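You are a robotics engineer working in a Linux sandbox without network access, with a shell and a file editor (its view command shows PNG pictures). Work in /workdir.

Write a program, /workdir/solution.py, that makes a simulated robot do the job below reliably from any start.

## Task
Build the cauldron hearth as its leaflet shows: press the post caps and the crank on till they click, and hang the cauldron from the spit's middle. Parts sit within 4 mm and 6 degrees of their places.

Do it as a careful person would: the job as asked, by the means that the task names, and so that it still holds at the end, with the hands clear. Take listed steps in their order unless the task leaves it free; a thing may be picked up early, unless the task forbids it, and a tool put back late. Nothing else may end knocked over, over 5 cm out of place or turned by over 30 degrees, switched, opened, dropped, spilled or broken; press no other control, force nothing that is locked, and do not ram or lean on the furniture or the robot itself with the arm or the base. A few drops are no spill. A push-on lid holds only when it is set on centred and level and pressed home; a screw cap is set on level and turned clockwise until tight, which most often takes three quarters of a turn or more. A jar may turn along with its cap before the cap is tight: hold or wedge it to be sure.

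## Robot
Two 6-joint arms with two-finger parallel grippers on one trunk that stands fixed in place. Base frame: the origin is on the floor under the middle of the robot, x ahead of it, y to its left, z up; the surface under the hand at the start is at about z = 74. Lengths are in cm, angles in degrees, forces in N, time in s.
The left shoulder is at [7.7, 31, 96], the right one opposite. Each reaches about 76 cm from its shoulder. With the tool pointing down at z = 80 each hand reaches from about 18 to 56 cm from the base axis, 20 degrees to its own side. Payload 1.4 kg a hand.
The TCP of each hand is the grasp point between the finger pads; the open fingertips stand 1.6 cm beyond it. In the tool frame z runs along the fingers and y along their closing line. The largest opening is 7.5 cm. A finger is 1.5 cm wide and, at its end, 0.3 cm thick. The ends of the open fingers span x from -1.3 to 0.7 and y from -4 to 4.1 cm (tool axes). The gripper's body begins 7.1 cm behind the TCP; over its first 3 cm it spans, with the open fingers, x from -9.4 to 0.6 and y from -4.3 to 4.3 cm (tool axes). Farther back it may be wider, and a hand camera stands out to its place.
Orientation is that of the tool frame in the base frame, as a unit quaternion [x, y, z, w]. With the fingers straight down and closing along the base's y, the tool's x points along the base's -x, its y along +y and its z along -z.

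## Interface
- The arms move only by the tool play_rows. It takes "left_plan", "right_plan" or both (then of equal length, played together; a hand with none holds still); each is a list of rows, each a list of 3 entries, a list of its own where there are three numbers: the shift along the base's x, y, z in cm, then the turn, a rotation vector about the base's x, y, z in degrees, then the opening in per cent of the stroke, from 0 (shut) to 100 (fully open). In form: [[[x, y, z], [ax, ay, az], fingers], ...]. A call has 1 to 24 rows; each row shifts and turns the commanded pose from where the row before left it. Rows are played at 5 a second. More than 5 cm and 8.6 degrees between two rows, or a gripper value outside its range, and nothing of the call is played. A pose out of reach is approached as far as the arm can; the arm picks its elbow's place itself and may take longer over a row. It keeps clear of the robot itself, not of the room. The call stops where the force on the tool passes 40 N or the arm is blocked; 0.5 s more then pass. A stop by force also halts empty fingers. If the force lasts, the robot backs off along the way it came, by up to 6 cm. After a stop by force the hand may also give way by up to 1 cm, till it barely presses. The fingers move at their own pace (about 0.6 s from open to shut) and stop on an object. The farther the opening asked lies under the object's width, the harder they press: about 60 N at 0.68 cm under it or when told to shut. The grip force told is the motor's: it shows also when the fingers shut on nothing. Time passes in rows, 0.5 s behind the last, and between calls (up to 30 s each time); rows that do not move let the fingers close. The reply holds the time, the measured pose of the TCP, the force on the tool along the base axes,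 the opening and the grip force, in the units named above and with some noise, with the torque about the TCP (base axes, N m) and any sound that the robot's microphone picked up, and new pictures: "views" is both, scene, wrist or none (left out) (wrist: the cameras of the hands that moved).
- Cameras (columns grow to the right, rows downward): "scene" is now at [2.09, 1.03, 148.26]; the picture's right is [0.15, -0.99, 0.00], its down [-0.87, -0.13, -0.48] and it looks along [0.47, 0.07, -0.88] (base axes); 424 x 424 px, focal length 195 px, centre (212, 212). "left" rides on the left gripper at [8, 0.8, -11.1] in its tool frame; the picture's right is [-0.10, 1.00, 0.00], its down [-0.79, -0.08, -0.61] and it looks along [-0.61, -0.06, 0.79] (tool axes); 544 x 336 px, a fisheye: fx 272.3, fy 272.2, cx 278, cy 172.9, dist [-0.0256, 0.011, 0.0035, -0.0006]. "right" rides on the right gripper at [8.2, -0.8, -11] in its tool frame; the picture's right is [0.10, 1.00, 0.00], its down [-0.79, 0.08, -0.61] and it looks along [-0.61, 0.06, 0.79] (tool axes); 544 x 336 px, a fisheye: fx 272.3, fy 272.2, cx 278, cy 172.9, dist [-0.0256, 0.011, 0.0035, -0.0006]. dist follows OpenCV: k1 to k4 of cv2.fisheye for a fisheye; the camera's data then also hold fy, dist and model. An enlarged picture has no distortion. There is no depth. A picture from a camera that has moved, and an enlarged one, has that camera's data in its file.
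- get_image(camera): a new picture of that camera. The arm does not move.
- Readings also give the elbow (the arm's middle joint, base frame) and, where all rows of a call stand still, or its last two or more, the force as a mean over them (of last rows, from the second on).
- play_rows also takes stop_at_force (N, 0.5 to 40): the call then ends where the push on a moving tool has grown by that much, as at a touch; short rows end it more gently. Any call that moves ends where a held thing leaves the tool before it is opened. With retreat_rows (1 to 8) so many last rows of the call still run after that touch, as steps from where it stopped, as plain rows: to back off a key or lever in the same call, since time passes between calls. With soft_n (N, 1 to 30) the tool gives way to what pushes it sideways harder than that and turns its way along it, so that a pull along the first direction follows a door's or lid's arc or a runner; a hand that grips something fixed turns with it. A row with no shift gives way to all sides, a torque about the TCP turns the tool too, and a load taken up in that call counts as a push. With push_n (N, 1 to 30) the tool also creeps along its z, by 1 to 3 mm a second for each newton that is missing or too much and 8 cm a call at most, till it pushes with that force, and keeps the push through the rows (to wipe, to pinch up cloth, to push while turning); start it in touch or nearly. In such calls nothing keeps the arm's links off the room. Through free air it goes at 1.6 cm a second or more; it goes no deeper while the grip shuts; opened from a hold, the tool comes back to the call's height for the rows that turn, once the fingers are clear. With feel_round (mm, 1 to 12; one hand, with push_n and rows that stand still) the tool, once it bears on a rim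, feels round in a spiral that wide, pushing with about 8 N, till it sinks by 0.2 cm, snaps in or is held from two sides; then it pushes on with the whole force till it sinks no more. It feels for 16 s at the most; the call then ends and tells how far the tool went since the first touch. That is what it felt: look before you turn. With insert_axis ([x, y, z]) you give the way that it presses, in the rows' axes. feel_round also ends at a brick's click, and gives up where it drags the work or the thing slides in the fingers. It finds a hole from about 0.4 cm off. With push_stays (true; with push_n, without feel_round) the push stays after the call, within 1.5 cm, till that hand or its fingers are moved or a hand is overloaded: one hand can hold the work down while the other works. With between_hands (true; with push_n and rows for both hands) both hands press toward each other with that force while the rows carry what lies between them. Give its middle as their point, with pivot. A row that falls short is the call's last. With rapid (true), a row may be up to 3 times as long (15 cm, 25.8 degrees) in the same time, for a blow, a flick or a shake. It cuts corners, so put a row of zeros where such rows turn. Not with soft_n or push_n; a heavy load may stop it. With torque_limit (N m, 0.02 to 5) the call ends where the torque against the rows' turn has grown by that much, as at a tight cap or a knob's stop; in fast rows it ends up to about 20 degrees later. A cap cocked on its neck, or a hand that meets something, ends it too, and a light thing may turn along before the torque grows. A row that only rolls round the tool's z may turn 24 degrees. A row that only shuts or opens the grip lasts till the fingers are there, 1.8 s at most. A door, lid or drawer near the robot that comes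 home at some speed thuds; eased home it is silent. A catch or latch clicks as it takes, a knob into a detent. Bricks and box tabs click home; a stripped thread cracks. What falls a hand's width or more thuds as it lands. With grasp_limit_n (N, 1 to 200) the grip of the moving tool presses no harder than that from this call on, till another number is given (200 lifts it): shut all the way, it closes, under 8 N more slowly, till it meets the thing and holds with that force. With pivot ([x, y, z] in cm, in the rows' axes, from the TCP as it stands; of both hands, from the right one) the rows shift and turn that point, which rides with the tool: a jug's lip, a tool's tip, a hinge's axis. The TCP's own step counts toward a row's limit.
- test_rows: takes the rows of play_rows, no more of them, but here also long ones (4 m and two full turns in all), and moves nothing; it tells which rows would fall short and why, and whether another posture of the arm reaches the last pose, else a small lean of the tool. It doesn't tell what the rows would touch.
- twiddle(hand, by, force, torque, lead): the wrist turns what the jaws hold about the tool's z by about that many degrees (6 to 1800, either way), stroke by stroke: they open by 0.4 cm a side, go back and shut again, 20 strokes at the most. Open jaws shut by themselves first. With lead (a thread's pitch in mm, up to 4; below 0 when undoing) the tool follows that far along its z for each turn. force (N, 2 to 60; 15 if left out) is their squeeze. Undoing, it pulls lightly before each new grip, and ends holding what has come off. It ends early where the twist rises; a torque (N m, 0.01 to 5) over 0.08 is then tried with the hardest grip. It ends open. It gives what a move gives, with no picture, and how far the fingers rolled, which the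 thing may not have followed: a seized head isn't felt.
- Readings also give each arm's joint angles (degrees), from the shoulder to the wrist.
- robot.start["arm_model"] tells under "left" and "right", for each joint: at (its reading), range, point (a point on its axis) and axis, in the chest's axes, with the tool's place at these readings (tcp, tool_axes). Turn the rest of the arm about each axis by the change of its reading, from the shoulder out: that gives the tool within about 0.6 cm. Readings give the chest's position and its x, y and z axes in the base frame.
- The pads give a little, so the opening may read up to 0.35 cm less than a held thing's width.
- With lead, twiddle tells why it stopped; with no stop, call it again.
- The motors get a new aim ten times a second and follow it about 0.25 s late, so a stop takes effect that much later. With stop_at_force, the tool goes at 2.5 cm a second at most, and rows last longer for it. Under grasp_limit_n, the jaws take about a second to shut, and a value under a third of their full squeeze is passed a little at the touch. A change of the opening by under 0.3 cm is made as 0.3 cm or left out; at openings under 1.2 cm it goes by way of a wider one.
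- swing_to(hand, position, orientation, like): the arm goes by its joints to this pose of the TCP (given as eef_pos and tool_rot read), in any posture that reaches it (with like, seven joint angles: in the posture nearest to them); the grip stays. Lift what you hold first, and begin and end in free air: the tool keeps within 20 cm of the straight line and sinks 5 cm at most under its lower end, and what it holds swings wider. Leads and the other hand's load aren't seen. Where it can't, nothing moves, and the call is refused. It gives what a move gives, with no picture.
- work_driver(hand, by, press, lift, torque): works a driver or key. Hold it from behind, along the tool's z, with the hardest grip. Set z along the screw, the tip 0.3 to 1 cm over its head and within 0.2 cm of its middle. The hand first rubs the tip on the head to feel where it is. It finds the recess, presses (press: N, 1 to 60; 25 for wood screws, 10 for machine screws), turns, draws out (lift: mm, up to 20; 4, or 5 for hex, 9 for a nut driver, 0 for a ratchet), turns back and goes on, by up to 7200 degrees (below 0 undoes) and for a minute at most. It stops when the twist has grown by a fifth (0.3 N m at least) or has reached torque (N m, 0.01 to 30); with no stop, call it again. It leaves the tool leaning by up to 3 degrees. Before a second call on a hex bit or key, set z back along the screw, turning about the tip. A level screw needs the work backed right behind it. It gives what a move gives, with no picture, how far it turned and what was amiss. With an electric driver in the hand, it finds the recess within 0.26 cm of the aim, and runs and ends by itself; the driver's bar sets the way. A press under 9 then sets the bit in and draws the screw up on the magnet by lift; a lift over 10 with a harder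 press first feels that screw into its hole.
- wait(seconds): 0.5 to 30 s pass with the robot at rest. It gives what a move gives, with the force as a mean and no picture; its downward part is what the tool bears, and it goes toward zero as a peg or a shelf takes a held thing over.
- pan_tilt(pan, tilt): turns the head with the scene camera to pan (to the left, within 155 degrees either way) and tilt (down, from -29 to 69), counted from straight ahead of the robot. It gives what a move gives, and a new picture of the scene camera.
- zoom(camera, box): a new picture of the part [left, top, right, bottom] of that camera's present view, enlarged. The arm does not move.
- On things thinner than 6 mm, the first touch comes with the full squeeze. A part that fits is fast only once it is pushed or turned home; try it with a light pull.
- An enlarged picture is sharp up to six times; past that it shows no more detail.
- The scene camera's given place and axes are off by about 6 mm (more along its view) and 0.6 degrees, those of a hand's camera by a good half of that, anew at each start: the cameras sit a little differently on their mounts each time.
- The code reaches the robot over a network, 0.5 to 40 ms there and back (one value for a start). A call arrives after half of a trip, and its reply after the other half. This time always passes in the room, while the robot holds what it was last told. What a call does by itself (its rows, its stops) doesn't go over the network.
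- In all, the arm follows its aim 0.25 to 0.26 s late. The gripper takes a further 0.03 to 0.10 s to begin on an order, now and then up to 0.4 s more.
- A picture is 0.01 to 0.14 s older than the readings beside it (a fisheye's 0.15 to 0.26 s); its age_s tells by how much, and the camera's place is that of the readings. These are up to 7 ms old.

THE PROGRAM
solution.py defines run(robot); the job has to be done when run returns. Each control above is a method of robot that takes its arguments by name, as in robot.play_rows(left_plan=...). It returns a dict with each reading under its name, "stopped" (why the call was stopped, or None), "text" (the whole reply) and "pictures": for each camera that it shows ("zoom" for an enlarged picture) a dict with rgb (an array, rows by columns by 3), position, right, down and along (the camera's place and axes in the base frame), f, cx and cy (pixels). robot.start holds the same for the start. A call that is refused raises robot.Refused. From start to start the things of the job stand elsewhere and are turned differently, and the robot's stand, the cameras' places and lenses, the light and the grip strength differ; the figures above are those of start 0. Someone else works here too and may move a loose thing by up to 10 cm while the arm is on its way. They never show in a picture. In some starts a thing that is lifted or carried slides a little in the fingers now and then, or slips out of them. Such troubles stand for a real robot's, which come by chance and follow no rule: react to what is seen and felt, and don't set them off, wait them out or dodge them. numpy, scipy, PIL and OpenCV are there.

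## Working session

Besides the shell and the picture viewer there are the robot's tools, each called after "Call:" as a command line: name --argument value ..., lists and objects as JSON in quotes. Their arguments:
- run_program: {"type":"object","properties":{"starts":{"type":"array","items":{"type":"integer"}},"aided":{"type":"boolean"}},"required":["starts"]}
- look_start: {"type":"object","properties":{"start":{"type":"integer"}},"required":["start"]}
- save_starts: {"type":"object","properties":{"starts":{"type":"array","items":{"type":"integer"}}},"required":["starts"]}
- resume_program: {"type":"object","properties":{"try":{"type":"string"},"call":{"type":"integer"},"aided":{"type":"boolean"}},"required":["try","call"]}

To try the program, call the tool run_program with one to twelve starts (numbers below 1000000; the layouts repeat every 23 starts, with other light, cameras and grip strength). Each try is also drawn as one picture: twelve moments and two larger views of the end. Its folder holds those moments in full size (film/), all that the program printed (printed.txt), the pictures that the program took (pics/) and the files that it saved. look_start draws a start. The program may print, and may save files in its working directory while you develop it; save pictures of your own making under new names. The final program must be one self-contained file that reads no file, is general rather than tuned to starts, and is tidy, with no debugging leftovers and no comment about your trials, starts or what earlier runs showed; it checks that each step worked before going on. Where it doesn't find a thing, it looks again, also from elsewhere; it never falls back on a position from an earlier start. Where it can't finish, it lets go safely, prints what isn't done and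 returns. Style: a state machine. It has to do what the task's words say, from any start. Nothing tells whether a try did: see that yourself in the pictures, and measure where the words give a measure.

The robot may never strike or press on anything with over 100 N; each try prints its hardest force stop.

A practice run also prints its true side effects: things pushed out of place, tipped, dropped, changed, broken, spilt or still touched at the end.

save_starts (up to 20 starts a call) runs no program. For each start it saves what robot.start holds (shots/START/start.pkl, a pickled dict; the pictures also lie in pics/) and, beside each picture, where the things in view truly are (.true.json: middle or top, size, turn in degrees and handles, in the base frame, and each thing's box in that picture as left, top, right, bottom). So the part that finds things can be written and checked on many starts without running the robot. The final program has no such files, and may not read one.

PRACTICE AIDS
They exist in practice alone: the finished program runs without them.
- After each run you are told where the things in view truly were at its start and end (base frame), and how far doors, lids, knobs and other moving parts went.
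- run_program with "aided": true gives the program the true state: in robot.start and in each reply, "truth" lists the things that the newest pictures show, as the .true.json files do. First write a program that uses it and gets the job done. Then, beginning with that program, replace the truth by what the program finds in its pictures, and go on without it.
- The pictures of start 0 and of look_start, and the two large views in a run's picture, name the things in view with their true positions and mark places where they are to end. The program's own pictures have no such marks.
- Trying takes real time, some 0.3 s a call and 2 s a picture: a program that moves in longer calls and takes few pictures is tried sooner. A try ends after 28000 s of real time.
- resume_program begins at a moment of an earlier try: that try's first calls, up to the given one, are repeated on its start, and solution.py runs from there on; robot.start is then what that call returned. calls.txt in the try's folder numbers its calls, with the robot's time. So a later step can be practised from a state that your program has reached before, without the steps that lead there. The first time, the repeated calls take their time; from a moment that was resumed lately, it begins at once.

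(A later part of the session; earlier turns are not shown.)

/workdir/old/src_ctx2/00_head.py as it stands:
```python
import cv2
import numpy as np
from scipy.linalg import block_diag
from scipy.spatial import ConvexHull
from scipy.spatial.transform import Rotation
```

```bash
cd /workdir; cat src/00_head.py src/10_geometry.py src/30_kit.py
```

```text
from functools import cached_property
from itertools import chain

import cv2
import numpy as np
from scipy.linalg import block_diag
from scipy.sparse.csgraph import dijkstra
from scipy.spatial import ConvexHull, cKDTree
from scipy.spatial.transform import Rotation

# ---------------------------------------------------------------- geometry

EX, EY, EZ = np.eye(3)


def unit(v):
    v = np.asarray(v, float)
    return v / np.maximum(np.linalg.norm(v, axis=-1, keepdims=True), 1e-12)


def turn(axis, degrees):
    return cv2.Rodrigues(unit(axis) * np.radians(degrees))[0]


def rotvec(R):
    return Rotation.from_matrix(R).as_rotvec()


def turn_onto(a, b):
    """The shortest rotation that takes direction a to direction b."""
    a, b = unit(a), unit(b)
    axis = np.cross(a, b)
    if np.linalg.norm(axis) < 1e-9:
        axis = np.cross(a, EX if abs(a[0]) < 0.9 else EY)
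    return turn(axis, angle(a, b))


def angle(a, b):
    return float(np.degrees(np.arccos(np.clip(unit(a) @ unit(b), -1, 1))))


def pose(R=np.eye(3), p=(0, 0, 0)):
    """One pose, or a stack of them."""
    T = np.zeros((np.shape(R)[:-2] or np.shape(p)[:-1]) + (4, 4))
    T[..., :3, :3], T[..., :3, 3], T[..., 3, 3] = R, p, 1
    return T


def shift(*p):
    return pose(p=np.ravel(p))


def inverse(T):
    R = T[..., :3, :3].swapaxes(-1, -2)
    return pose(R, -(R @ T[..., :3, 3:])[..., 0])


def carry(T, points):
    """Points moved by one pose, or by each of a stack."""
    turned = np.asarray(points, float) @ T[..., :3, :3].swapaxes(-1, -2)
    return turned + (T[..., None, :3, 3] if np.ndim(points) > 1 else T[..., :3, 3])


def twist(A, B):
    """Shift (cm) and turn (radians) that take pose B to pose A, in the outer axes."""
    return np.r_[A[:3, 3] - B[:3, 3], rotvec(A[:3, :3] @ B[:3, :3].T)]


def nudge(T, x):
    return pose(cv2.Rodrigues(np.array(x[3:], float))[0] @ T[:3, :3], T[:3, 3] + x[:3])


def gap(A, B):
    """Distance (cm) and angle (degrees) between two poses."""
    x = twist(A, B)
    return float(np.linalg.norm(x[:3])), float(np.degrees(np.linalg.norm(x[3:])))


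def spread(cm, degrees, axes=None):
    """Covariance of a pose; either figure may be given for each of the three axes."""
    sigma = np.r_[np.broadcast_to(cm, 3), np.radians(np.broadcast_to(degrees, 3))]
    M = np.kron(np.eye(2), np.eye(3) if axes is None else axes)
    return (M * sigma ** 2) @ M.T


def about(covariance, lever):
    """Covariance of a pose that lies so far from the point about which it may turn."""
    M = np.eye(6)
    M[:3, 3:] = np.cross(np.eye(3), lever).T
    return M @ covariance @ M.T


class Solid:
    """A convex piece of a shape."""

    def __init__(self, points, colour):
        hull = ConvexHull(points)
        self.colour = colour
        self.points = hull.points[hull.vertices]
        _, first, face = np.unique(np.round(hull.equations, 3) + 0.0, axis=0,
                                   return_index=True, return_inverse=True)
        face = face.ravel()
        self.planes = hull.equations[first]
        self.centre = (self.points.min(0) + self.points.max(0)) / 2
        self.radius = np.linalg.norm(self.points - self.centre, axis=1).max()
        edges = []
        for f, neighbours in enumerate(hull.neighbors):
            for k, g in enumerate(neighbours):
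                if f < g and face[f] != face[g]:
                    a, b = hull.points[np.delete(hull.simplices[f], k)]
                    edges += pieces(a, b, hull.equations[f, :3], hull.equations[g, :3])
        self.edges = np.array(edges)
        self.triangles, self.normals = hull.points[hull.simplices], hull.equations[:, :3]


def pieces(a, b, n0, n1):
    """An edge with its two face normals, cut into lengths of 3 cm at most."""
    ends = np.linspace(a, b, int(np.linalg.norm(np.subtract(b, a)) / 3) + 2)
    return [np.array([p, q, n0, n1], float) for p, q in zip(ends, ends[1:])]


def circle(radius, z=0.0, n=24, centre=(0, 0), phase=0.0):
    a = np.radians(phase) + np.arange(n) * 2 * np.pi / n
    return np.c_[centre[0] + radius * np.cos(a), centre[1] + radius * np.sin(a), np.full(n, z)]


def rectangle(x, y, z, centre=(0, 0)):
    return np.array([[centre[0] + i * x / 2, centre[1] + j * y / 2, z]
                     for i, j in ((1, 1), (-1, 1), (-1, -1), (1, -1))])


def directions(n):
    """Unit vectors spread evenly over the sphere."""
    k = np.arange(n) + 0.5
    z, a = 1 - 2 * k / n, k * np.pi * (3 - 5 ** 0.5)
    return np.c_[np.sqrt(1 - z * z) * np.cos(a), np.sqrt(1 - z * z) * np.sin(a), z]


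def box(x, y, z, colour, T=None):
    """A block between the given limits on each axis."""
    corners = [[i, j, k] for i in x for j in y for k in z]
    return Solid(carry(pose() if T is None else T, corners), colour)


def prism(outline, z, colour, T=None):
    """A convex outline in the xy plane, drawn out between two heights."""
    return Solid(carry(pose() if T is None else T, [[*p[:2], k] for p in outline for k in z]), colour)


def band(inner, outer, z, colour, n):
    """A flat ring in n pieces."""
    a, b = circle(inner, 0, n), circle(outer, 0, n)
    return [prism([a[i - 1], b[i - 1], a[i], b[i]], z, colour) for i in range(n)]


def lathe(profile, colour, T=None, n=24):
    """A body of revolution about z, from (radius, z) pairs."""
    points = np.vstack([circle(r, z, n) if r else [[0, 0, z]] for r, z in profile])
    return Solid(carry(pose() if T is None else T, points), colour)


def ball(radius, height, centre, colour, n=16):
    a = np.linspace(0, np.pi, n // 2 + 1)
    profile = [(round(radius * np.sin(t), 9), height * np.cos(t)) for t in a]
    return lathe(profile, colour, shift(centre), n)


def rod(a, b, radius, colour, n=16):
    d = np.subtract(b, a)
    return lathe([(radius, 0), (radius, np.linalg.norm(d))], colour, pose(turn_onto(EZ, d), a), n)


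OUTLINE, RIM, JOINT = range(3)


def mark(points, normal=EZ, kind=RIM, closed=True):
    """Lines on a face: the rim of a hole (listed anticlockwise) or a dark joint."""
    points = list(points)
    ends = zip(points, points[1:] + points[:1] if closed else points[1:])
    return [(e, kind) for a, b in ends for e in pieces(a, b, normal, normal)]


class Shape:
    """Convex pieces and the lines drawn on them."""

    def __init__(self, solids, marks=()):
        self.solids = solids
        self.points = np.vstack([s.points for s in solids])
        self.centre = (self.points.min(0) + self.points.max(0)) / 2
        self.radius = np.linalg.norm(self.points - self.centre, axis=1).max()
        edges = np.concatenate([s.edges for s in solids])
        middle, n0, n1 = edges[:, :2].mean(1), edges[:, 2], edges[:, 3]
        bare = np.minimum(self.distance(middle + 0.03 * n0 - 0.01 * n1, 0.1),
                          self.distance(middle + 0.03 * n1 - 0.01 * n0, 0.1)) > 0
        self.edges = np.concatenate([edges[bare]] + [e[None] for e, _ in marks])
        self.kind = np.array([OUTLINE] * bare.sum() + [k for _, k in marks])
        self.sharp = (self.edges[:, 2] * self.edges[:, 3]).sum(1) < 0.6

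    def surface(self, spacing):
        """Points about evenly spread over the outside, their normals, colours and the area of each."""
        triangles = np.concatenate([s.triangles for s in self.solids])
        normals = np.concatenate([s.normals for s in self.solids])
        colours = np.array([s.colour for s in self.solids for _ in s.normals])
        sides = triangles[:, 1:] - triangles[:, :1]
        total = np.cumsum(np.linalg.norm(np.cross(sides[:, 0], sides[:, 1]), axis=1) / 2)
        k = np.searchsorted(total, np.arange(0.5, total[-1] / spacing ** 2 - 0.5) * spacing ** 2)
        u = np.outer(np.arange(len(k)), (0.7548777, 0.5698403)) % 1
        u = np.where(u.sum(1, keepdims=True) > 1, 1 - u, u)
        points = triangles[k, 0] + (u[:, :, None] * sides[k]).sum(1)
        bare = self.distance(points + 0.02 * normals[k], 0.1) > 0
        return points[bare], normals[k][bare], colours[k][bare], spacing ** 2

    @cached_property
    def dots(self):
        """Points that stand for the shape in tests of clearance."""
        points, _, _, area = self.surface(0.5)
        return self.surface(max(0.25, np.sqrt(len(points) * area / 3000)))[0]

    def blocks(self, eye, points, margin=0.0):
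        """Which sight lines from eye to the points (in the shape's frame) pass through it."""
        length = np.linalg.norm(points - eye, axis=1)
        rays = (points - eye) / length[:, None]
        length = length - 0.04 - 2 * margin
        hit = np.zeros(len(points), bool)
        for s in self.solids:
            to = s.centre - eye
            along = rays @ to
            reach = s.radius + margin
            near = np.flatnonzero(~hit & (to @ to - along ** 2 < reach ** 2) & (along - reach < length))
            if len(near):
                height = s.planes[:, :3] @ eye + s.planes[:, 3] - margin + 0.01
                slope = rays[near] @ s.planes[:, :3].T
                t = -height / np.where(np.abs(slope) < 1e-9, 1e-9, slope)
                enter = np.where(slope < 0, t, 0).max(1)
                leave = np.where(slope >= 0, t, np.inf).min(1)
                hit[near] = enter < np.minimum(leave, length[near])
        return hit

    def distance(self, points, limit=2.0):
        """About how far each point (in the shape's frame) lies outside it, up to a limit."""
        best = np.full(len(points), limit)
        close = np.flatnonzero(((points - self.centre) ** 2).sum(1) < (self.radius + limit) ** 2)
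        for s in self.solids if len(close) else ():
            near = close[((points[close] - s.centre) ** 2).sum(1) < (s.radius + limit) ** 2]
            if len(near):
                d = (points[near] @ s.planes[:, :3].T + s.planes[:, 3]).max(1)
                best[near] = np.minimum(best[near], d)
        return best


class Frame:
    """A pose, perhaps riding on another one, with the shape that sits there."""

    def __init__(self, T, parent=None, shape=None, margin=0.0):
        self.local, self.parent, self.shape, self.margin = T, parent, shape, margin

    @property
    def T(self):
        return self.local if self.parent is None else self.parent.T @ self.local

    @T.setter
    def T(self, T):
        self.local = T if self.parent is None else inverse(self.parent.T) @ T

    def attach(self, parent):
        T = self.T
        self.parent = parent
        self.T = T

    def rides_on(self, other):
        return self is other or (self.parent is not None and self.parent.rides_on(other))


# ---------------------------------------------------------------- the kit

# Heights below the slab's top, and the lower edge of the forks above it.
BOARD_Z, TABLE_Z, HOLE_DEPTH, RECESS_DEPTH = -2.2, -3.1, 1.6, 0.5
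POST_LENGTH, FORK_DEPTH, CAP_DEPTH = 16.2, 2.0, 0.92
SPIT_HEIGHT, HOOK_HEIGHT = 13.0, 9.32
RECESS, TOADSTOOL_HOLE, PUMPKIN_HOLE = (2.8, 0.0), (-4.8, -3.0), (-4.4, -9.0)
SOCKETS, WOODPILE = ((2.8, 7.5), (2.8, -7.5)), (-4.4, 6.55)
BOARD_EDGES, MAT_EDGES, TABLE_FRONT = ((-18, 12), (-33, 33)), ((-21.2, 15), (-26.8, 26.8)), -23.3
ALONG_Y = turn(EX, -90)
# How far along the pads a part may be held, and the drawback of each.
PADS = ((0.4, 0.0), (0.9, 0.4), (1.25, 2.0))


def slab_shape():
    marks = mark(circle(1.88, 0, 12, RECESS))
    for hole in (TOADSTOOL_HOLE, PUMPKIN_HOLE):
        marks += mark(circle(0.54, 0, 12, hole))
    for socket in SOCKETS:
        marks += mark(rectangle(2.06, 1.26, 0, socket))
    holes = [(RECESS, 2.1), (TOADSTOOL_HOLE, 0.8), (PUMPKIN_HOLE, 0.8)] + [(s, 1.4) for s in SOCKETS]
    joints = [((x, y, 0), (x, y + 1, 0)) for x in (4.44, 2.22, 0, -2.22, -6.58) for y in np.arange(-11.5, 11)]
    rows = (7.5, 6.6, 4.4, 2.2, 0, -2.2, -4.4, -6.6, -7.5)
    for i, (far, near) in enumerate(zip(rows, rows[1:])):
        joints += [((far - 0.2, y, 0), (near + 0.2, y, 0)) for y in np.arange(-9 - 1.5 * (i % 2), 11, 3)]
    for joint in joints:
        if all(np.hypot(p[0] - x, p[1] - y) > r for p in joint for (x, y), r in holes):
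            marks += mark(joint, kind=JOINT, closed=False)
    pins = [rod((x, y, 0), (x, y, 2.4), 0.2, "black", 8) for x in (-2.78, -6.02) for y in (8.25, 4.85)]
    return Shape([box((-7.5, 7.5), (-12, 12), (BOARD_Z, 0), "slab")] + pins, marks)


def holder_shapes():
    """The stands and cradles on the board, and the brackets round the slab."""
    blocks = [(7.8, 30, 3.2, 2.4, 1.5), (7.8, 24.2, 2.4, 3.2, 1.5), (7, -18.4, 4.7, 1.9, 1.0),
              (7, -23.9, 6.2, 1.9, 1.0), (-13.3, -17.5, 2.1, 2.1, 1.2), (-12.8, -24, 2.1, 2.1, 1.2),
              (0.4, -30, 1.0, 2.0, 1.7), (-6.6, -30, 1.0, 2.0, 1.7)]
    blocks += [(7 * i, 11.5 * j, 2.4, 2.4, 1.0) for i in (1, -1) for j in (1, -1)]
    return [Shape([prism(rectangle(a, b, 0, (x, y)), (BOARD_Z, BOARD_Z + h), "holder")]) for x, y, a, b, h in blocks]


def bevelled(x, y, z, bevel, colour, centre=(0, 0)):
    """A block whose upper edges are chamfered."""
    layers = [(x, y, z[0]), (x, y, z[1] - bevel), (x - 2 * bevel, y - 2 * bevel, z[1])]
    return Solid(np.vstack([rectangle(*layer, centre) for layer in layers]), colour)


def flame_shape():
    return Shape([lathe([(1.75, 0), (1.75, 1.88), (1.63, 2.0)], "white", n=32),
                  lathe([(0.28, 2.0), (0.45, 2.55), (0.27, 3.3), (0, 3.8)], "orange", n=12)])


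def ring_shape():
    profile = [(0.68, 0), (1, 0.41), (1, 1.03), (0.54, 1.34)]
    stone = np.vstack([circle(r, z, 12) for r, z in profile]) * (0.5, 0.625, 1.026) + (2.43, 0, 0)
    return Shape([Solid(stone @ R.T, "grey") for R in spins(30)] + band(1.92, 2.56, (0, 0.64), "grey", 24))


def log_shape():
    return Shape([lathe([(0.6, -2.7), (0.7, -2.6), (0.7, 2.6), (0.6, 2.7)], "bark")])


def toadstool_shape():
    return Shape([lathe([(0.5, 0), (0.5, 3.54)], "white"),
                  lathe([(1.36, 3.54), (1.36, 3.89), (1.08, 4.52), (0.5, 4.91), (0, 5.0)], "red")])


def pumpkin_shape():
    body = [(0.73, 1.65), (1.49, 2.0), (1.67, 2.64), (1.67, 3.25), (1.34, 3.87), (0.84, 4.02)]
    return Shape([lathe([(0.5, 0), (0.5, 1.65)], "holder"), lathe(body, "orange"),
                  lathe([(0.19, 4.0), (0.19, 4.7)], "black", n=8)])


def post_shape():
    fork = (POST_LENGTH - FORK_DEPTH, POST_LENGTH)
    prongs = [bevelled(0.55, 1.2, fork, 0.13, "wood", (x, 0)) for x in (0.725, -0.725)]
    return Shape([box((-1, 1), (-0.6, 0.6), (0, fork[0]), "wood")] + prongs)


def cap_shape():
    return Shape([bevelled(2.8, 2.0, (0, 1.34), 0.19, "brass"), ball(0.44, 0.44, (0, 0, 1.8), "brass")])


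def spit_shape():
    """z runs from the middle toward the knob."""
    collars = [(6.4, 0.61, 0.37, 0.27), (-6.4, 0.61, 0.37, 0.27), (0.7, 0.68, 0.32, 0.12),
               (-0.7, 0.68, 0.32, 0.12), (-8.57, 0.62, 0.26, 0.12)]
    solids = [lathe([(0.28, -11.6), (0.4, -11.45), (0.4, 8.8)], "steel", n=16),
              lathe([(0.4, 8.8), (0.8, 9.12), (0.8, 10.31), (0.5, 10.62)], "steel")]
    return Shape(solids + [lathe([(0.4, z - foot), (r, z - top), (r, z + top), (0.4, z + foot)], "steel", n=16)
                           for z, r, foot, top in collars])


def gear_shape(tip, teeth, colour):
    """The hub and the toothed rim; the spokes are left out."""
    faces, root, window = (-0.39, 0.39), tip - 0.25, tip - 0.73
    tooth = [(root - 0.03, -0.18), (root - 0.03, 0.18), (tip, -0.075), (tip, 0.075)]
    solids = [lathe([(0.75, z) for z in faces], colour, n=20)] + band(window, root, faces, colour, teeth)
    solids += [prism(tooth, faces, colour, pose(turn(EZ, 360 * (i + 0.5) / teeth))) for i in range(teeth)]
    return Shape(solids, [m for z in faces for m in mark(circle(0.44, z, 16), np.sign(z) * EZ)])


def crank_shape():
    """z leaves the socket's mouth, x runs along the arm."""
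    handle = [(0.63, -4.03), (0.8, -3.86), (0.8, -1.71), (0.63, -1.61)]
    return Shape([lathe([(0.8, -1.61), (0.8, 0)], "black"), box((0, 2.92), (-0.46, 0.46), (-1.61, -1.11), "black"),
                  lathe(handle, "red", shift(2.82, 0, 0))], mark(circle(0.43, 0, 16)))


def cauldron_shape():
    """The bail spans y, the hook opens toward x."""
    half = [(0, 2.61, 4.27), (0, 2.28, 5.53), (0, 1.36, 6.5)]
    bail = half + [(0, 0, 6.89)] + [(x, -y, z) for x, y, z in half[::-1]]
    bow = [(-0.78 * np.cos(a), 0, 9.12 + 0.78 * np.sin(a)) for a in np.radians([0, 40, 80, 120, 160])]
    hook = [(0, 0, 6.89), (-0.78, 0, 7.92)] + bow + [(0.89, 0, 8.77)]
    wires = [rod(a, b, 0.18, "black", 8) for line in (bail, hook) for a, b in zip(line, line[1:])]
    return Shape([lathe([(1.79, 0), (2.66, 1.1), (2.81, 2.11), (2.65, 3.03), (2.17, 3.94)], "black"),
                  lathe([(2.17, 3.94), (2.48, 4.25), (2.48, 4.45)], "black"),
                  lathe([(2.0, 4.4), (2.0, 4.46)], "brew")] + wires)


def spins(step, axis=EZ):
    return [turn(axis, a) for a in np.arange(0, 360, step)]


class Kind:
    """One sort of part.

    keys are the colours to look for; twins are the turns that leave it looking the same; rests are the
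    directions that point up when it lies still; pinches are (point, closing line, width, drawback);
    phases are the turns about z that only its finer features tell apart."""

    def __init__(self, name, shape, keys, twins, rests, pinches, phases=()):
        self.name, self.shape, self.keys, self.phases = name, shape, keys.split(), phases
        self.twins = np.array(twins)
        self.round = len(twins) > 2
        self.rests = unit(rests)
        self.ups = np.concatenate([self.rests @ R.T for R in self.twins])
        self.stands = self.rests[0, 2] > 0.9 and self.twins[:, 2, 2].min() > 0
        self.skin = Skin(shape)
        self.height = np.ptp(shape.points @ self.rests.T, axis=0).max()
        self.pinches = pinches

    @cached_property
    def grips(self):
        return self.grips_at(self.pinches)

    def grips_at(self, pinches):
        rolls = pose(np.array(spins(10, EY)))
        grips = [(pose(turn_onto(EY, line), point) @ roll @ shift(0, 0, -pad), width, drawback + shallow)
                 for point, line, width, drawback in pinches for pad, shallow in PADS for roll in rolls]
        return Grips(self, *map(np.array, zip(*grips))).workable()

    def way_up(self, R):
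        """Which of the rests each of these turns is nearest to."""
        return (R[:, 2] @ self.ups.T).argmax(1) % len(self.rests)

    def nearest(self, T, like):
        """The twin of pose T that is turned most like another pose."""
        R = T[:3, :3] @ self.twins
        R = R[(R * like[:3, :3]).sum((1, 2)).argmax()]
        return pose(turn_onto(like[:3, 2], R[:, 2]) @ like[:3, :3] if self.round else R, T[:3, 3])

    def apart(self, A, B):
        """How far (cm) two poses differ, once twins are allowed for."""
        marks = self.shape.centre + self.shape.radius / 2 * np.vstack([np.eye(3), -np.eye(3)])
        return float(np.linalg.norm(carry(self.nearest(B, A), marks) - carry(A, marks), axis=1).max())


def make_kinds():
    whirl, half_turns, alone = spins(15), spins(180), [np.eye(3)]
    both_ways = whirl + [turn(EX, 180) @ R for R in whirl]
    sides = [EX, -EX, EY, -EY]

    def across(z, width, drawback=0.0, lines=(EY,), x=0.0):
        return [((x, 0, z), line, width, drawback) for line in lines]

    def gear(name, radius, teeth, colour):
        return Kind(name, gear_shape(radius + 0.08, teeth, colour), colour, both_ways, [EZ, EY],
                    across(0, 2 * radius) + across(0.4, 2 * radius, 0.5), [180 / teeth])

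    all_round = [R @ EY for R in spins(30)]
    kinds = [
        Kind("flame", flame_shape(), "white", whirl, [EZ, EX, (1, 0, -0.97)],
             across(1.1, 3.5) + across(1.5, 3.5, 0.5)),
        Kind("ring", ring_shape(), "grey", whirl, [EZ, -EZ], across(0.7, 5.75) + across(0.95, 5.75, 0.5), (8, 15, 22)),
        Kind("log", log_shape(), "bark", both_ways, [EX], across(0, 5.4, 0, [EZ]) + across(0, 1.4)),
        Kind("toadstool", toadstool_shape(), "red", whirl, [EZ, (1, 0, 0.24)],
             across(3.72, 2.72) + across(2.6, 1.0, 1.5)),
        Kind("pumpkin", pumpkin_shape(), "orange", whirl, [EZ, (1, 0, 0.5), EX, (1, 0, -1.3)],
             across(2.95, 3.3) + across(0.7, 1.0, 2)),
        Kind("post", post_shape(), "wood", half_turns, sides,
             [p for z in np.arange(4, 14.1, 2) for p in across(z, 1.2, z / 3 - 1) + across(z, 2.0, z / 3 - 1, [EX])]),
        Kind("spit", spit_shape(), "steel", whirl, [(1, 0, -0.01)],
             [p for z in (-3.6, -2.2, 2.2, 3.6) for p in across(z, 0.8, abs(z - 1.5) / 4)]),
        Kind("cap", cap_shape(), "brass", half_turns,
             [EZ] + sides + [(0, 1, -0.68), (0, -1, -0.68), (1, 0, -1.05), (-1, 0, -1.05)],
             across(0.7, 2.8, 0, [EX]) + across(0.7, 2.0) + across(1.0, 2.0, 0.5)),
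        gear("big gear", 2.5, 28, "brass"),
        gear("little gear", 1.72, 20, "copper"),
        Kind("crank", crank_shape(), "red", alone, [EY, -EY, (0.7, 0, 1), (0.4, 0, -1)],
             across(-0.55, 1.6, 0, all_round) + across(-2.8, 1.6, 1, all_round, 2.82)),
        Kind("cauldron", cauldron_shape(), "brew black", alone,
             [EZ, (1, 0, -0.3), (-1, 0, -0.3), (0, 1, -0.36), (0, -1, -0.36)],
             across(2.1, 5.62, 0, all_round) + across(4.35, 4.96, 1, all_round), range(20, 360, 20))]
    return {kind.name: kind for kind in kinds}
```

```bash
cd /workdir; cat src/35_world.py src/45_hand.py src/50_space.py
```

```text
# ---------------------------------------------------------------- what stands on the table

SLAB_TOP = 77.1
KEY_HEIGHTS = {"brew": 2.3, "black": 0.0}
LEAFLET_SIZE, LEAFLET_LEAN = (42.0, 30.5), 27.0


def varied(worth, ways, n):
    """The n best, counting against each the better ones that lie the same way up."""
    order = np.argsort(-worth)
    way = ways[order]
    rank = np.array([(way[:i] == w).sum() for i, w in enumerate(way)])
    return order[np.argsort(0.02 * rank - worth[order])[:n]]


class Part(Frame):
    """A part of the kit; its parent is the slab, or the hand that holds it."""

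    def __init__(self, kind, parent, local=None):
        super().__init__(pose() if local is None else local, parent, kind.shape, 0.05)
        self.kind, self.seat = kind, None
        self.found = self.sure = local is not None
        self.doubt = spread((0.3, 0.3, 0.05), (0.5, 0.5 if kind.name == "post" else 4, 3))

    @property
    def middle(self):
        return carry(self.T, self.shape.centre)


class World:
    """The slab, the things fixed around it and the parts."""

    def __init__(self, kinds):
        self.kinds, self.rng, self.tones = kinds, np.random.default_rng(0), {}
        self.slab = slab = Frame(shift(45, 0, SLAB_TOP), shape=slab_shape())
        self.holders = [Frame(pose(), slab, shape, 0.1) for shape in holder_shapes()]
        self.board = Frame(pose(), slab, Shape([box(*BOARD_EDGES, (TABLE_Z, BOARD_Z), "board")]))
        width, height = LEAFLET_SIZE
        self.leaflet = Frame(pose(turn(EY, LEAFLET_LEAN), (16, 0, TABLE_Z)), slab,
                             Shape([box((0, 0.4), (-width / 2, width / 2), (0, height), "paper")]), 0.3)
        racked = [("post", np.eye(3), (7.8, 30, BOARD_Z)), ("post", turn(EZ, 90), (7.8, 24.2, BOARD_Z)),
                  ("spit", turn(EY, 90), (-3, -30, -0.6)), ("crank", ALONG_Y, (-2.5, -19, -1.4)),
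                  ("big gear", ALONG_Y, (7, -23.9, 0.3)), ("little gear", ALONG_Y, (7, -18.4, -0.45))]
        racked += [("log", turn(EZ, 12 * k) @ ALONG_Y, (-13.8, 9.5 * k, -1.5)) for k in (1, 0, -1)]
        self.parts = [Part(kinds[name], slab, pose(R, p)) for name, R, p in racked]
        self.parts += [Part(kinds[name], slab)
                       for name in ("cauldron", "pumpkin", "toadstool", "cap", "cap", "flame", "ring")]

    def things(self, but=None):
        """All that may hide something or be in the way, the robot aside."""
        return [self.slab, self.leaflet] + self.holders + [p for p in self.parts if p.found and p is not but]

    def headroom(self):
        """How high the parts may stand whose places aren't known."""
        return max([p.kind.height for p in self.parts if not p.found], default=0.0)

    def level(self, points):
        """Height of the table, the board or the slab under these points."""
        x, y, _ = np.moveaxis(carry(inverse(self.slab.T), points), -1, 0)
        (near, far), (right, left) = BOARD_EDGES
        z = np.where((x > near) & (x < far) & (y > right) & (y < left), BOARD_Z, TABLE_Z)
        return SLAB_TOP + np.where((np.abs(x) < 7.5) & (np.abs(y) < 12), 0.0, z)

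    def on_table(self, points):
        x, y, _ = np.moveaxis(carry(inverse(self.slab.T), points), -1, 0)
        behind = carry(inverse(self.leaflet.T), points)
        screened = (behind[..., 0] > -0.5) & (np.abs(behind[..., 1]) < LEAFLET_SIZE[0] / 2 + 3)
        return (x > TABLE_FRONT - 0.5) & (x < 30) & (np.abs(y) < 56) & ~screened

    def balance(self, view, usual):
        """The tone that the board has in this view, judged from all the bare ground in it."""
        pixels = np.stack(np.meshgrid(*[np.linspace(8, n - 8, 22) for n in view.size]), -1).reshape(-1, 2)
        pixels = pixels[view.rays(pixels)[:, 2] < -0.15]
        tones = []
        for colour, z in (("slab", 0), ("board", BOARD_Z), ("table", TABLE_Z)) if len(pixels) else ():
            points = view.at_height(pixels, SLAB_TOP + z + 0.1)
            x, y, _ = carry(inverse(self.slab.T), points).T
            use = (np.abs(self.level(points) - SLAB_TOP - z) < 0.1) & self.on_table(points)
            use &= (colour != "table") | (np.abs(y) > 33) | (x > 15)
            use[use] = ~view.hidden(points[use], self.things())
            if use.any():
                tones += list(view.sample(pixels[use]) - PALETTE[colour][0])
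        tones = np.reshape(tones, (-1, 3))
        if usual is not None:
            tones = tones[np.abs(tones - usual)[:, 1:].max(1) < 0.15]
        if len(tones) < 25:
            return usual
        return np.float32([np.percentile(tones[:, 0], 65), *np.median(tones[:, 1:], axis=0)])

    def colours(self, view, part=None):
        if view.balance is None:
            view.balance = self.balance(view, self.tones.get(view.source))
            self.tones.setdefault(view.source, view.balance)
        return Colours(view, self.things(part)[1:], self.slab)

    def find_slab(self, view):
        """Lay the slab on the dark grey oblong that its edges and joints fit best."""
        steps = np.arange(-80, 81) / 2
        grid = np.stack(np.meshgrid(steps, steps, [0.0], indexing="ij"), -1)[:, :, 0]
        guesses, given = [], view.camera.T
        for yaw in range(-30, 31, 6):
            points = carry(pose(turn(EZ, yaw), (45, 0, SLAB_TOP)), grid)
            warmth = view.sample(view.project(points)).sum(2)
            contrast = cv2.blur(warmth, (61, 43)) - cv2.blur(warmth, (49, 31))
            contrast[np.hypot(grid[..., 0], grid[..., 1]) > 25] = -9
            best = np.unravel_index(contrast.argmax(), contrast.shape)
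            guesses.append((-contrast[best], yaw, points[best]))
        for _, yaw, point in sorted(guesses, key=lambda g: g[0])[:5]:
            self.slab.T, view.camera.T = pose(turn(EZ, yaw), point), given
            free = [Free(self.slab, spread((2, 2, 0.001), (0.001, 0.001, 5))), Free(view.camera, spread(0.6, 0.2))]
            for reach in (27, 9):
                edges = [Edges(view, self.slab, [])]
                take_shift(edges, best_shift(edges, reach), free[0])
            if fit([(view, self.slab)], free, [], (10, 8, 6, 4, 3, 2), 700)[0].support() > 0.6:
                return True
        return False

    def find_leaflet(self, view):
        """Stand the leaflet where pale paper meets the table along its foot and its lower sides."""
        half = LEAFLET_SIZE[0] / 2
        border = [(0, y, 0, 0, -1) for y in np.linspace(1 - half, half - 1, 14)]
        border = np.array(border + [(0, k * half, z, k, 0) for k in (1, -1) for z in np.arange(1, 8)])
        outward = np.c_[np.zeros(len(border)), border[:, 3:]]
        places = np.stack(np.meshgrid(np.arange(13, 30, 0.5), np.arange(-16, 16, 0.5), [TABLE_Z]), -1).reshape(-1, 3)
        strange = np.minimum(np.linalg.norm((view.tone - view.balance - np.float32(PALETTE["slab"][0]))[..., 1:], axis=2), 0.3)
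        best = (-np.inf, None)
        for yaw in range(-24, 25, 2):
            R = turn(EZ, yaw) @ turn(EY, LEAFLET_LEAN)
            outside, inside = [view.sample(view.project(carry(self.slab.T, places[:, None] + (border[:, :3] + k * outward) @ R.T)),
                                           strange).sum(1) for k in (0.5, -0.5)]
            i = (outside - inside).argmax()
            best = max(best, (outside[i] - inside[i], pose(R, places[i])), key=lambda b: b[0])
        self.leaflet.local = best[1]

    def drop(self, kind, R, p):
        """The same poses, lowered or raised till they rest on the ground, and how odd each would be."""
        points = kind.skin.points[::2] @ R.transpose(0, 2, 1) + p[:, None]
        level = self.level(points)
        slant = np.arccos(np.minimum((R[:, 2] @ kind.ups.T).max(1), 1))
        oddness = np.minimum(slant / 0.3, 1) * np.where(np.ptp(level, axis=1) > 0, 0.02, 0.12)
        oddness += 0.06 * (R[:, 2] @ kind.rests[0] < 0.8) * kind.stands
        return p + np.outer((level - points[..., 2]).max(1), EZ), oddness

    def search(self, part, maps, spot, reach=0.8):
        """The few poses of a part about a spot that best agree with the colours in some views."""
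        kind, rng = part.kind, self.rng
        centre = kind.shape.centre

        def rate(R, middle, lift, blur):
            p, oddness = self.drop(kind, R, middle - R @ centre)
            p = p + np.outer(lift, EZ)
            worth = sum(m.score(kind.skin, R, p, blur)[0] for m in maps) / len(maps) / kind.skin.area
            return worth - oddness - 0.15 * lift, p

        R = [turn(EZ, rng.uniform(0, 360)) @ turn_onto(kind.rests[i % len(kind.rests) * (i % 3 > 0)], EZ)
             for i in range(500)]
        R = np.concatenate([R, Rotation.random(400, rng).as_matrix()])
        middle, lift = spot + rng.normal(0, reach / 2, (len(R), 3)), np.zeros(len(R))
        worth, p = rate(R, middle, lift, 0.4)
        for keep, size, blur in ((48, 1.0, 0.3), (32, 0.7, 0.3), (24, 0.5, 0.15), (16, 0.3, 0.1), (12, 0.2, 0.0),
                                 (12, 0.1, 0.0), (12, 0.05, 0.0)):
            best = np.repeat(varied(worth, kind.way_up(R), keep), 30)
            noise = rng.normal(0, size, (len(best), 7)) * (np.arange(len(best)) % 30 > 0)[:, None]
            noise[:, 3:5] *= rng.random((len(best), 1)) < 0.5
            R = Rotation.from_rotvec(noise[:, 3:6] * 0.6 / max(1, kind.shape.radius / 4)).as_matrix() @ R[best]
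            middle = middle[best] + noise[:, :3] * 0.7
            lift = np.maximum(lift[best] + 0.6 * noise[:, 6] * (len(maps) > 1), 0)
            worth, p = rate(R, middle, lift, blur)
            best = worth.reshape(-1, 30).argmax(1) + 30 * np.arange(keep)
            R, middle, lift, worth, p = R[best], middle[best], lift[best], worth[best], p[best]
        poses = []
        for i in np.argsort(-worth):
            T = pose(R[i], p[i])
            if worth[i] > 0.1 and worth[i] > worth.max() - 0.15 and all(kind.apart(T, U) > 0.3 for U in poses):
                poses.append(T)
        return poses[:6]

    def locate(self, part, maps, spot, guesses=(), reach=0.8):
        """Set a part to its likeliest pose about a spot; returns its colour agreement and edge support."""
        views, others = [m.view for m in maps], self.things(part)
        hands = [Free(view.camera.parent, view.doubt) for view in views[1:]]

        def settle(T):
            part.T = T
            free = Free(part, spread((0.3, 0.3, 0.1 * len(maps)), 6))
            edges = fit([(v, part) for v in views], [free] + hands, others, (12, 8, 5, 3)[-2 - len(maps):], 200)
            R, p = part.T[None, :3, :3], part.T[None, :3, 3]
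            area, whole = np.sum([m.score(part.kind.skin, R, p) for m in maps], axis=0).ravel()
            backing = support(edges) * min(1, 1.5 * sum(map(len, edges)) / (sum(e.own for e in edges) + 1))
            worth = area / len(maps) / part.kind.skin.area + 0.5 * len(maps) * backing - self.drop(part.kind, R, p)[1][0]
            result = worth, area / whole, backing, part.T, free.covariance + spread(0.2, 2)
            for hand in hands:
                hand.reset()
            return result

        fits = [(-9, 0.0, 0.0, part.T, part.doubt)] + [settle(T) for T in [*guesses, *self.search(part, maps, spot, reach)]]
        _, _, backing, T, _ = max(fits, key=lambda f: f[0])
        fits += [settle(T @ pose(turn(EZ, a))) for a in part.kind.phases if backing > 0.2 and hands]
        _, agreement, backing, part.T, part.doubt = max(fits, key=lambda f: f[0])
        vacant = all(np.linalg.norm(p.middle - part.middle) > 1.2 for p in self.parts if p.found and p is not part)
        return agreement, backing * (vacant and self.on_table(part.middle))

    def spots(self, part, colours):
        """Places in a view where a part may lie, the likeliest first."""
        kind = part.kind
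        spots = [s for key in kind.keys for s in colours.spots(key, SLAB_TOP + KEY_HEIGHTS.get(key, -1.1), kind.skin.area)]
        return [point for _, point in sorted(spots, key=lambda s: -s[0]) if self.on_table(point)]


# ---------------------------------------------------------------- the shape of the hand

STROKE = 7.5
# Sections of a finger in the tool frame: z, the x of its slanted back, its thickness.
FINGER = np.array([(1.6, -0.5, 0.3), (-0.9, -3.0, 0.7), (-3.1, -5.2, 1.7), (-4.7, -7.5, 2.5), (-5.3, -9.6, 2.6),
                   (-6.4, -9.6, 2.6)])
FINGER_FRONT = 0.65


def finger_shape(side):
    rows = [[(x, side * y, z) for x in (FINGER_FRONT, back) for y in (0, thick)] for z, back, thick in FINGER]
    return Shape([Solid(np.array(a + b), "black") for a, b in zip(rows, rows[1:])])


def palm_shape():
    return Shape([box((-9.4, 0.9), (-4.4, 4.4), (-8.8, -6.4), "black"),
                  rod((-4.4, 0, -8.8), (-4.4, 0, -19), 3.2, "black", 8), rod((0, 0, -10), (7, 0, -13), 1.0, "black", 6)])


def hand_balls():
    """Balls that fill the shut hand: x, y, z, radius, and the share of the opening by which each moves."""
    balls, z = [], FINGER[0, 0] - 0.15
    while z > FINGER[-1, 0]:
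        back, thick = (np.interp(-z, -FINGER[:, 0], FINGER[:, k]) for k in (1, 2))
        r = thick / 2
        pitch = max(0.4, 1.3 * r)
        balls += [(x, side * r, z, r, side / 2) for side in (1, -1)
                  for x in np.linspace(back + r, FINGER_FRONT - r, int((FINGER_FRONT - back) / pitch) + 1)]
        z -= pitch
    balls += [(x, y, -7.6, 1.6, 0) for x in np.linspace(-8.4, -0.4, 5) for y in np.linspace(-3.4, 3.4, 4)]
    balls += [(-4.4, 0, z, 3.3, 0) for z in (-10.5, -13, -15.5)] + [(-8.3, 0, -10, 2.2, 0)]
    balls += [(8.6, y, -11.9, 2.0, 0) for y in (-0.8, 0.8)] + [(x, 0, -10 - x / 3, 1.6, 0) for x in (1, 3.5, 6)]
    return np.array(balls)


BALLS = hand_balls()
PIECES = finger_shape(1), finger_shape(-1), palm_shape()


def hand_centres(T, opening):
    """Where the hand's balls lie in a stack of poses, each with its own opening."""
    return carry(T, BALLS[:, :3]) + (BALLS[:, 4] * np.reshape(opening, (-1, 1)))[..., None] * T[:, None, :3, 1]


def arm_balls(chain, q):
    """Centres and radii of balls that cover the wrist and the forearm in a stack of postures."""
    points, axes, _ = chain.links(q)
    elbow, knuckle, wrist = points[:, 2], points[:, 3], points[:, 4]
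    centres = [wrist + k * axes[:, 4] for k in (-7, -3.5, 0, 3.5, 7)]
    centres += [(wrist + knuckle) / 2] + [knuckle + t * (elbow - knuckle) for t in (0, 0.2, 0.4, 0.6)]
    return np.stack(centres, 1), np.array([3.8] * 5 + [5.5] * 5)


# ---------------------------------------------------------------- keeping clear

# The robot's base and chest, each as the x and z that it reaches to.
BODY, SHOULDER_RADIUS = ((16.8, 86.3), (7.3, 100.3)), 7.3
SPHERE = directions(20)


def ball_dots(centres, radii):
    return (centres[:, None] + radii[:, None, None] * SPHERE).reshape(-1, 3)


def clearance(tree, centres, radii, limit):
    """How far the nearest ball of each row keeps from the tree's points, up to a limit."""
    room = np.full(len(centres), limit, float)
    for group in (radii < 0.8, radii >= 0.8):
        if group.any() and len(centres):
            distance = tree.query(centres[:, group], distance_upper_bound=limit + radii[group].max())[0]
            room = np.minimum(room, (distance - radii[group]).min(1))
    return room


class Space:
    """The room that the table, the things on it, the robot's body and the other arm leave to one arm."""

    def __init__(self, arm, but=(), alone=False, floor=0.0):
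        self.arm, self.world, self.floor = arm, arm.world, floor
        dots = [carry(b.T, b.shape.dots) for b in arm.world.things() if b not in but and b is not arm.held]
        self.tree = cKDTree(np.vstack(dots if alone else dots + [arm.other.dots()]))

    def room(self, T, q, opening, limit, load=None):
        """Clearance of the hand, the forearm and a load (points in the tool frame) in a stack of postures."""
        links, sizes = arm_balls(self.arm.chain, q)
        centres, radii = np.concatenate([hand_centres(T, opening), links], 1), np.r_[BALLS[:, 3], sizes]
        x, y, z = np.moveaxis(centres[:, :-3], -1, 0)
        foot = self.arm.chain.foot
        body = np.sqrt((x - foot[0]) ** 2 + (y - foot[1]) ** 2 + np.maximum(z - foot[2], 0) ** 2) - SHOULDER_RADIUS
        for front, top in BODY:
            body = np.minimum(body, np.hypot(np.maximum(x - front, 0), np.maximum(z - top, 0)))
        free = (body > radii[:-3]).all(1)
        if load is not None:
            centres, radii = np.concatenate([centres, carry(T, load)], 1), np.r_[radii, np.full(len(load), 0.1)]
        room = np.where(free, (centres[..., 2] - self.world.level(centres) - radii).min(1) - self.floor, -9)
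        live = room > -0.3
        room[live] = np.minimum(room[live], clearance(self.tree, centres[live], radii, limit))
        return np.minimum(room, limit)

    def cost(self, T, opening, need, load=None):
        """What speaks against each of a stack of hand poses; infinite if out of reach or tighter than need."""
        q = self.arm.calibration.posture(T)
        spare = leeway(q)
        live = spare > 2
        opening = np.broadcast_to(opening, len(T))
        room = self.room(T[live], q[live], opening[live], need + 1.2, load) - need
        cost = np.full(len(T), np.inf)
        cost[live] = np.where(room < 0, np.inf, 4 * np.exp(-np.abs(room) / 0.3) + 4 * np.exp(-spare[live] / 7))
        return cost

    def screened(self, eyes, point, skip):
        """Whether something stands in the line from each eye to a point, its last few centimetres aside."""
        to = eyes - point
        steps = np.linspace(skip, np.linalg.norm(to, axis=1), 16).T
        return clearance(self.tree, point + unit(to)[:, None] * steps[..., None], np.zeros(16), 0.9) < 0.8

    def route(self, goal, margin):
        """Postures, one for each row, that lead from the present one to the goal; None if there are none."""
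        arm, calibration, rng = self.arm, self.arm.calibration, self.world.rng
        load, opening = arm.load(), arm.width
        ends = np.array([arm.q, goal])
        places = calibration.truth(ends)
        tight = self.room(places, ends, opening, margin, load)

        def spare(q):
            T = calibration.truth(q)
            away = np.linalg.norm(T[:, None, :3, 3] - places[:, :3, 3], axis=2)
            room = self.room(T, q, opening, margin + 1.5, load)
            return room - np.minimum((tight - 0.1 - 0.2 * np.abs(tight) + 0.15 * away).min(1), margin), room, T

        def leg(a, b):
            return np.linspace(a, b, int(np.abs(b - a).max() / 1.2) + 3)

        nodes = ends
        if spare(leg(*ends))[0].min() < 0:
            T = calibration.truth(np.linspace(*ends, 5))
            moves = [(back, up, pull) for back in (0, 3, 7) for up in (0, 4, 9, 16, 23) for pull in (0, 8)]
            vias = [shift(-pull, 0, up) @ U @ shift(0, 0, -back) for U in T for back, up, pull in moves]
            vias += [nudge(vias[i], rng.normal(0, (5, 5, 4, 0.4, 0.4, 0.4))) for i in rng.integers(len(vias), size=60)]
            q = calibration.posture(np.array(vias))
            q = q[leeway(q) > 1]
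            q = q[np.abs(q[:, None] - ends).max(2).min(1) > 1]
            nodes = np.vstack([ends, q[spare(q)[0] > 0.2]])
        marks = np.c_[nodes / 4, calibration.truth(nodes)[:, :3, 3]]
        length, tried = np.linalg.norm(marks[:, None] - marks, axis=2) + 2, set()
        while len(tried) < 500:
            before = dijkstra(length, indices=1, return_predecessors=True)[1]
            if before[0] < 0:
                return None
            path = [0]
            while path[-1] != 1:
                path.append(before[path[-1]])
            for a, b in zip(path, path[1:]):
                if (a, b) not in tried:
                    tried.add((a, b))
                    if spare(leg(nodes[a], nodes[b]))[0].min() < 0:
                        length[a, b] = length[b, a] = 0
                        length[[a, b]] *= 1.02
                        length[:, [a, b]] *= 1.02
                        break
            else:
                return np.vstack([self.pace(q, *spare(q)[1:]) for q in map(leg, nodes[path], nodes[path[1:]])])
        return None

    @staticmethod
    def pace(q, room, T):
        """Thin a straight leg out to rows, the shorter the less room there is; it ends with a row at rest."""
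        shifts = np.linalg.norm(np.diff(T[:, :3, 3], axis=0), axis=1)
        turns = np.degrees(Rotation.from_matrix(T[1:, :3, :3] @ T[:-1, :3, :3].swapaxes(1, 2)).magnitude())
        turns = np.maximum(turns, np.abs(np.diff(q, axis=0)).max(1))
        time = np.r_[0, np.cumsum(np.maximum(shifts, turns / 2) / np.clip(room[1:], 1.0, 3.2))]
        at = np.interp(np.linspace(0, time[-1], int(time[-1]) + 2), time, np.linspace(0, 1, len(q)))
        return q[0] + np.outer(np.r_[at[1:], 1], q[-1] - q[0])
```

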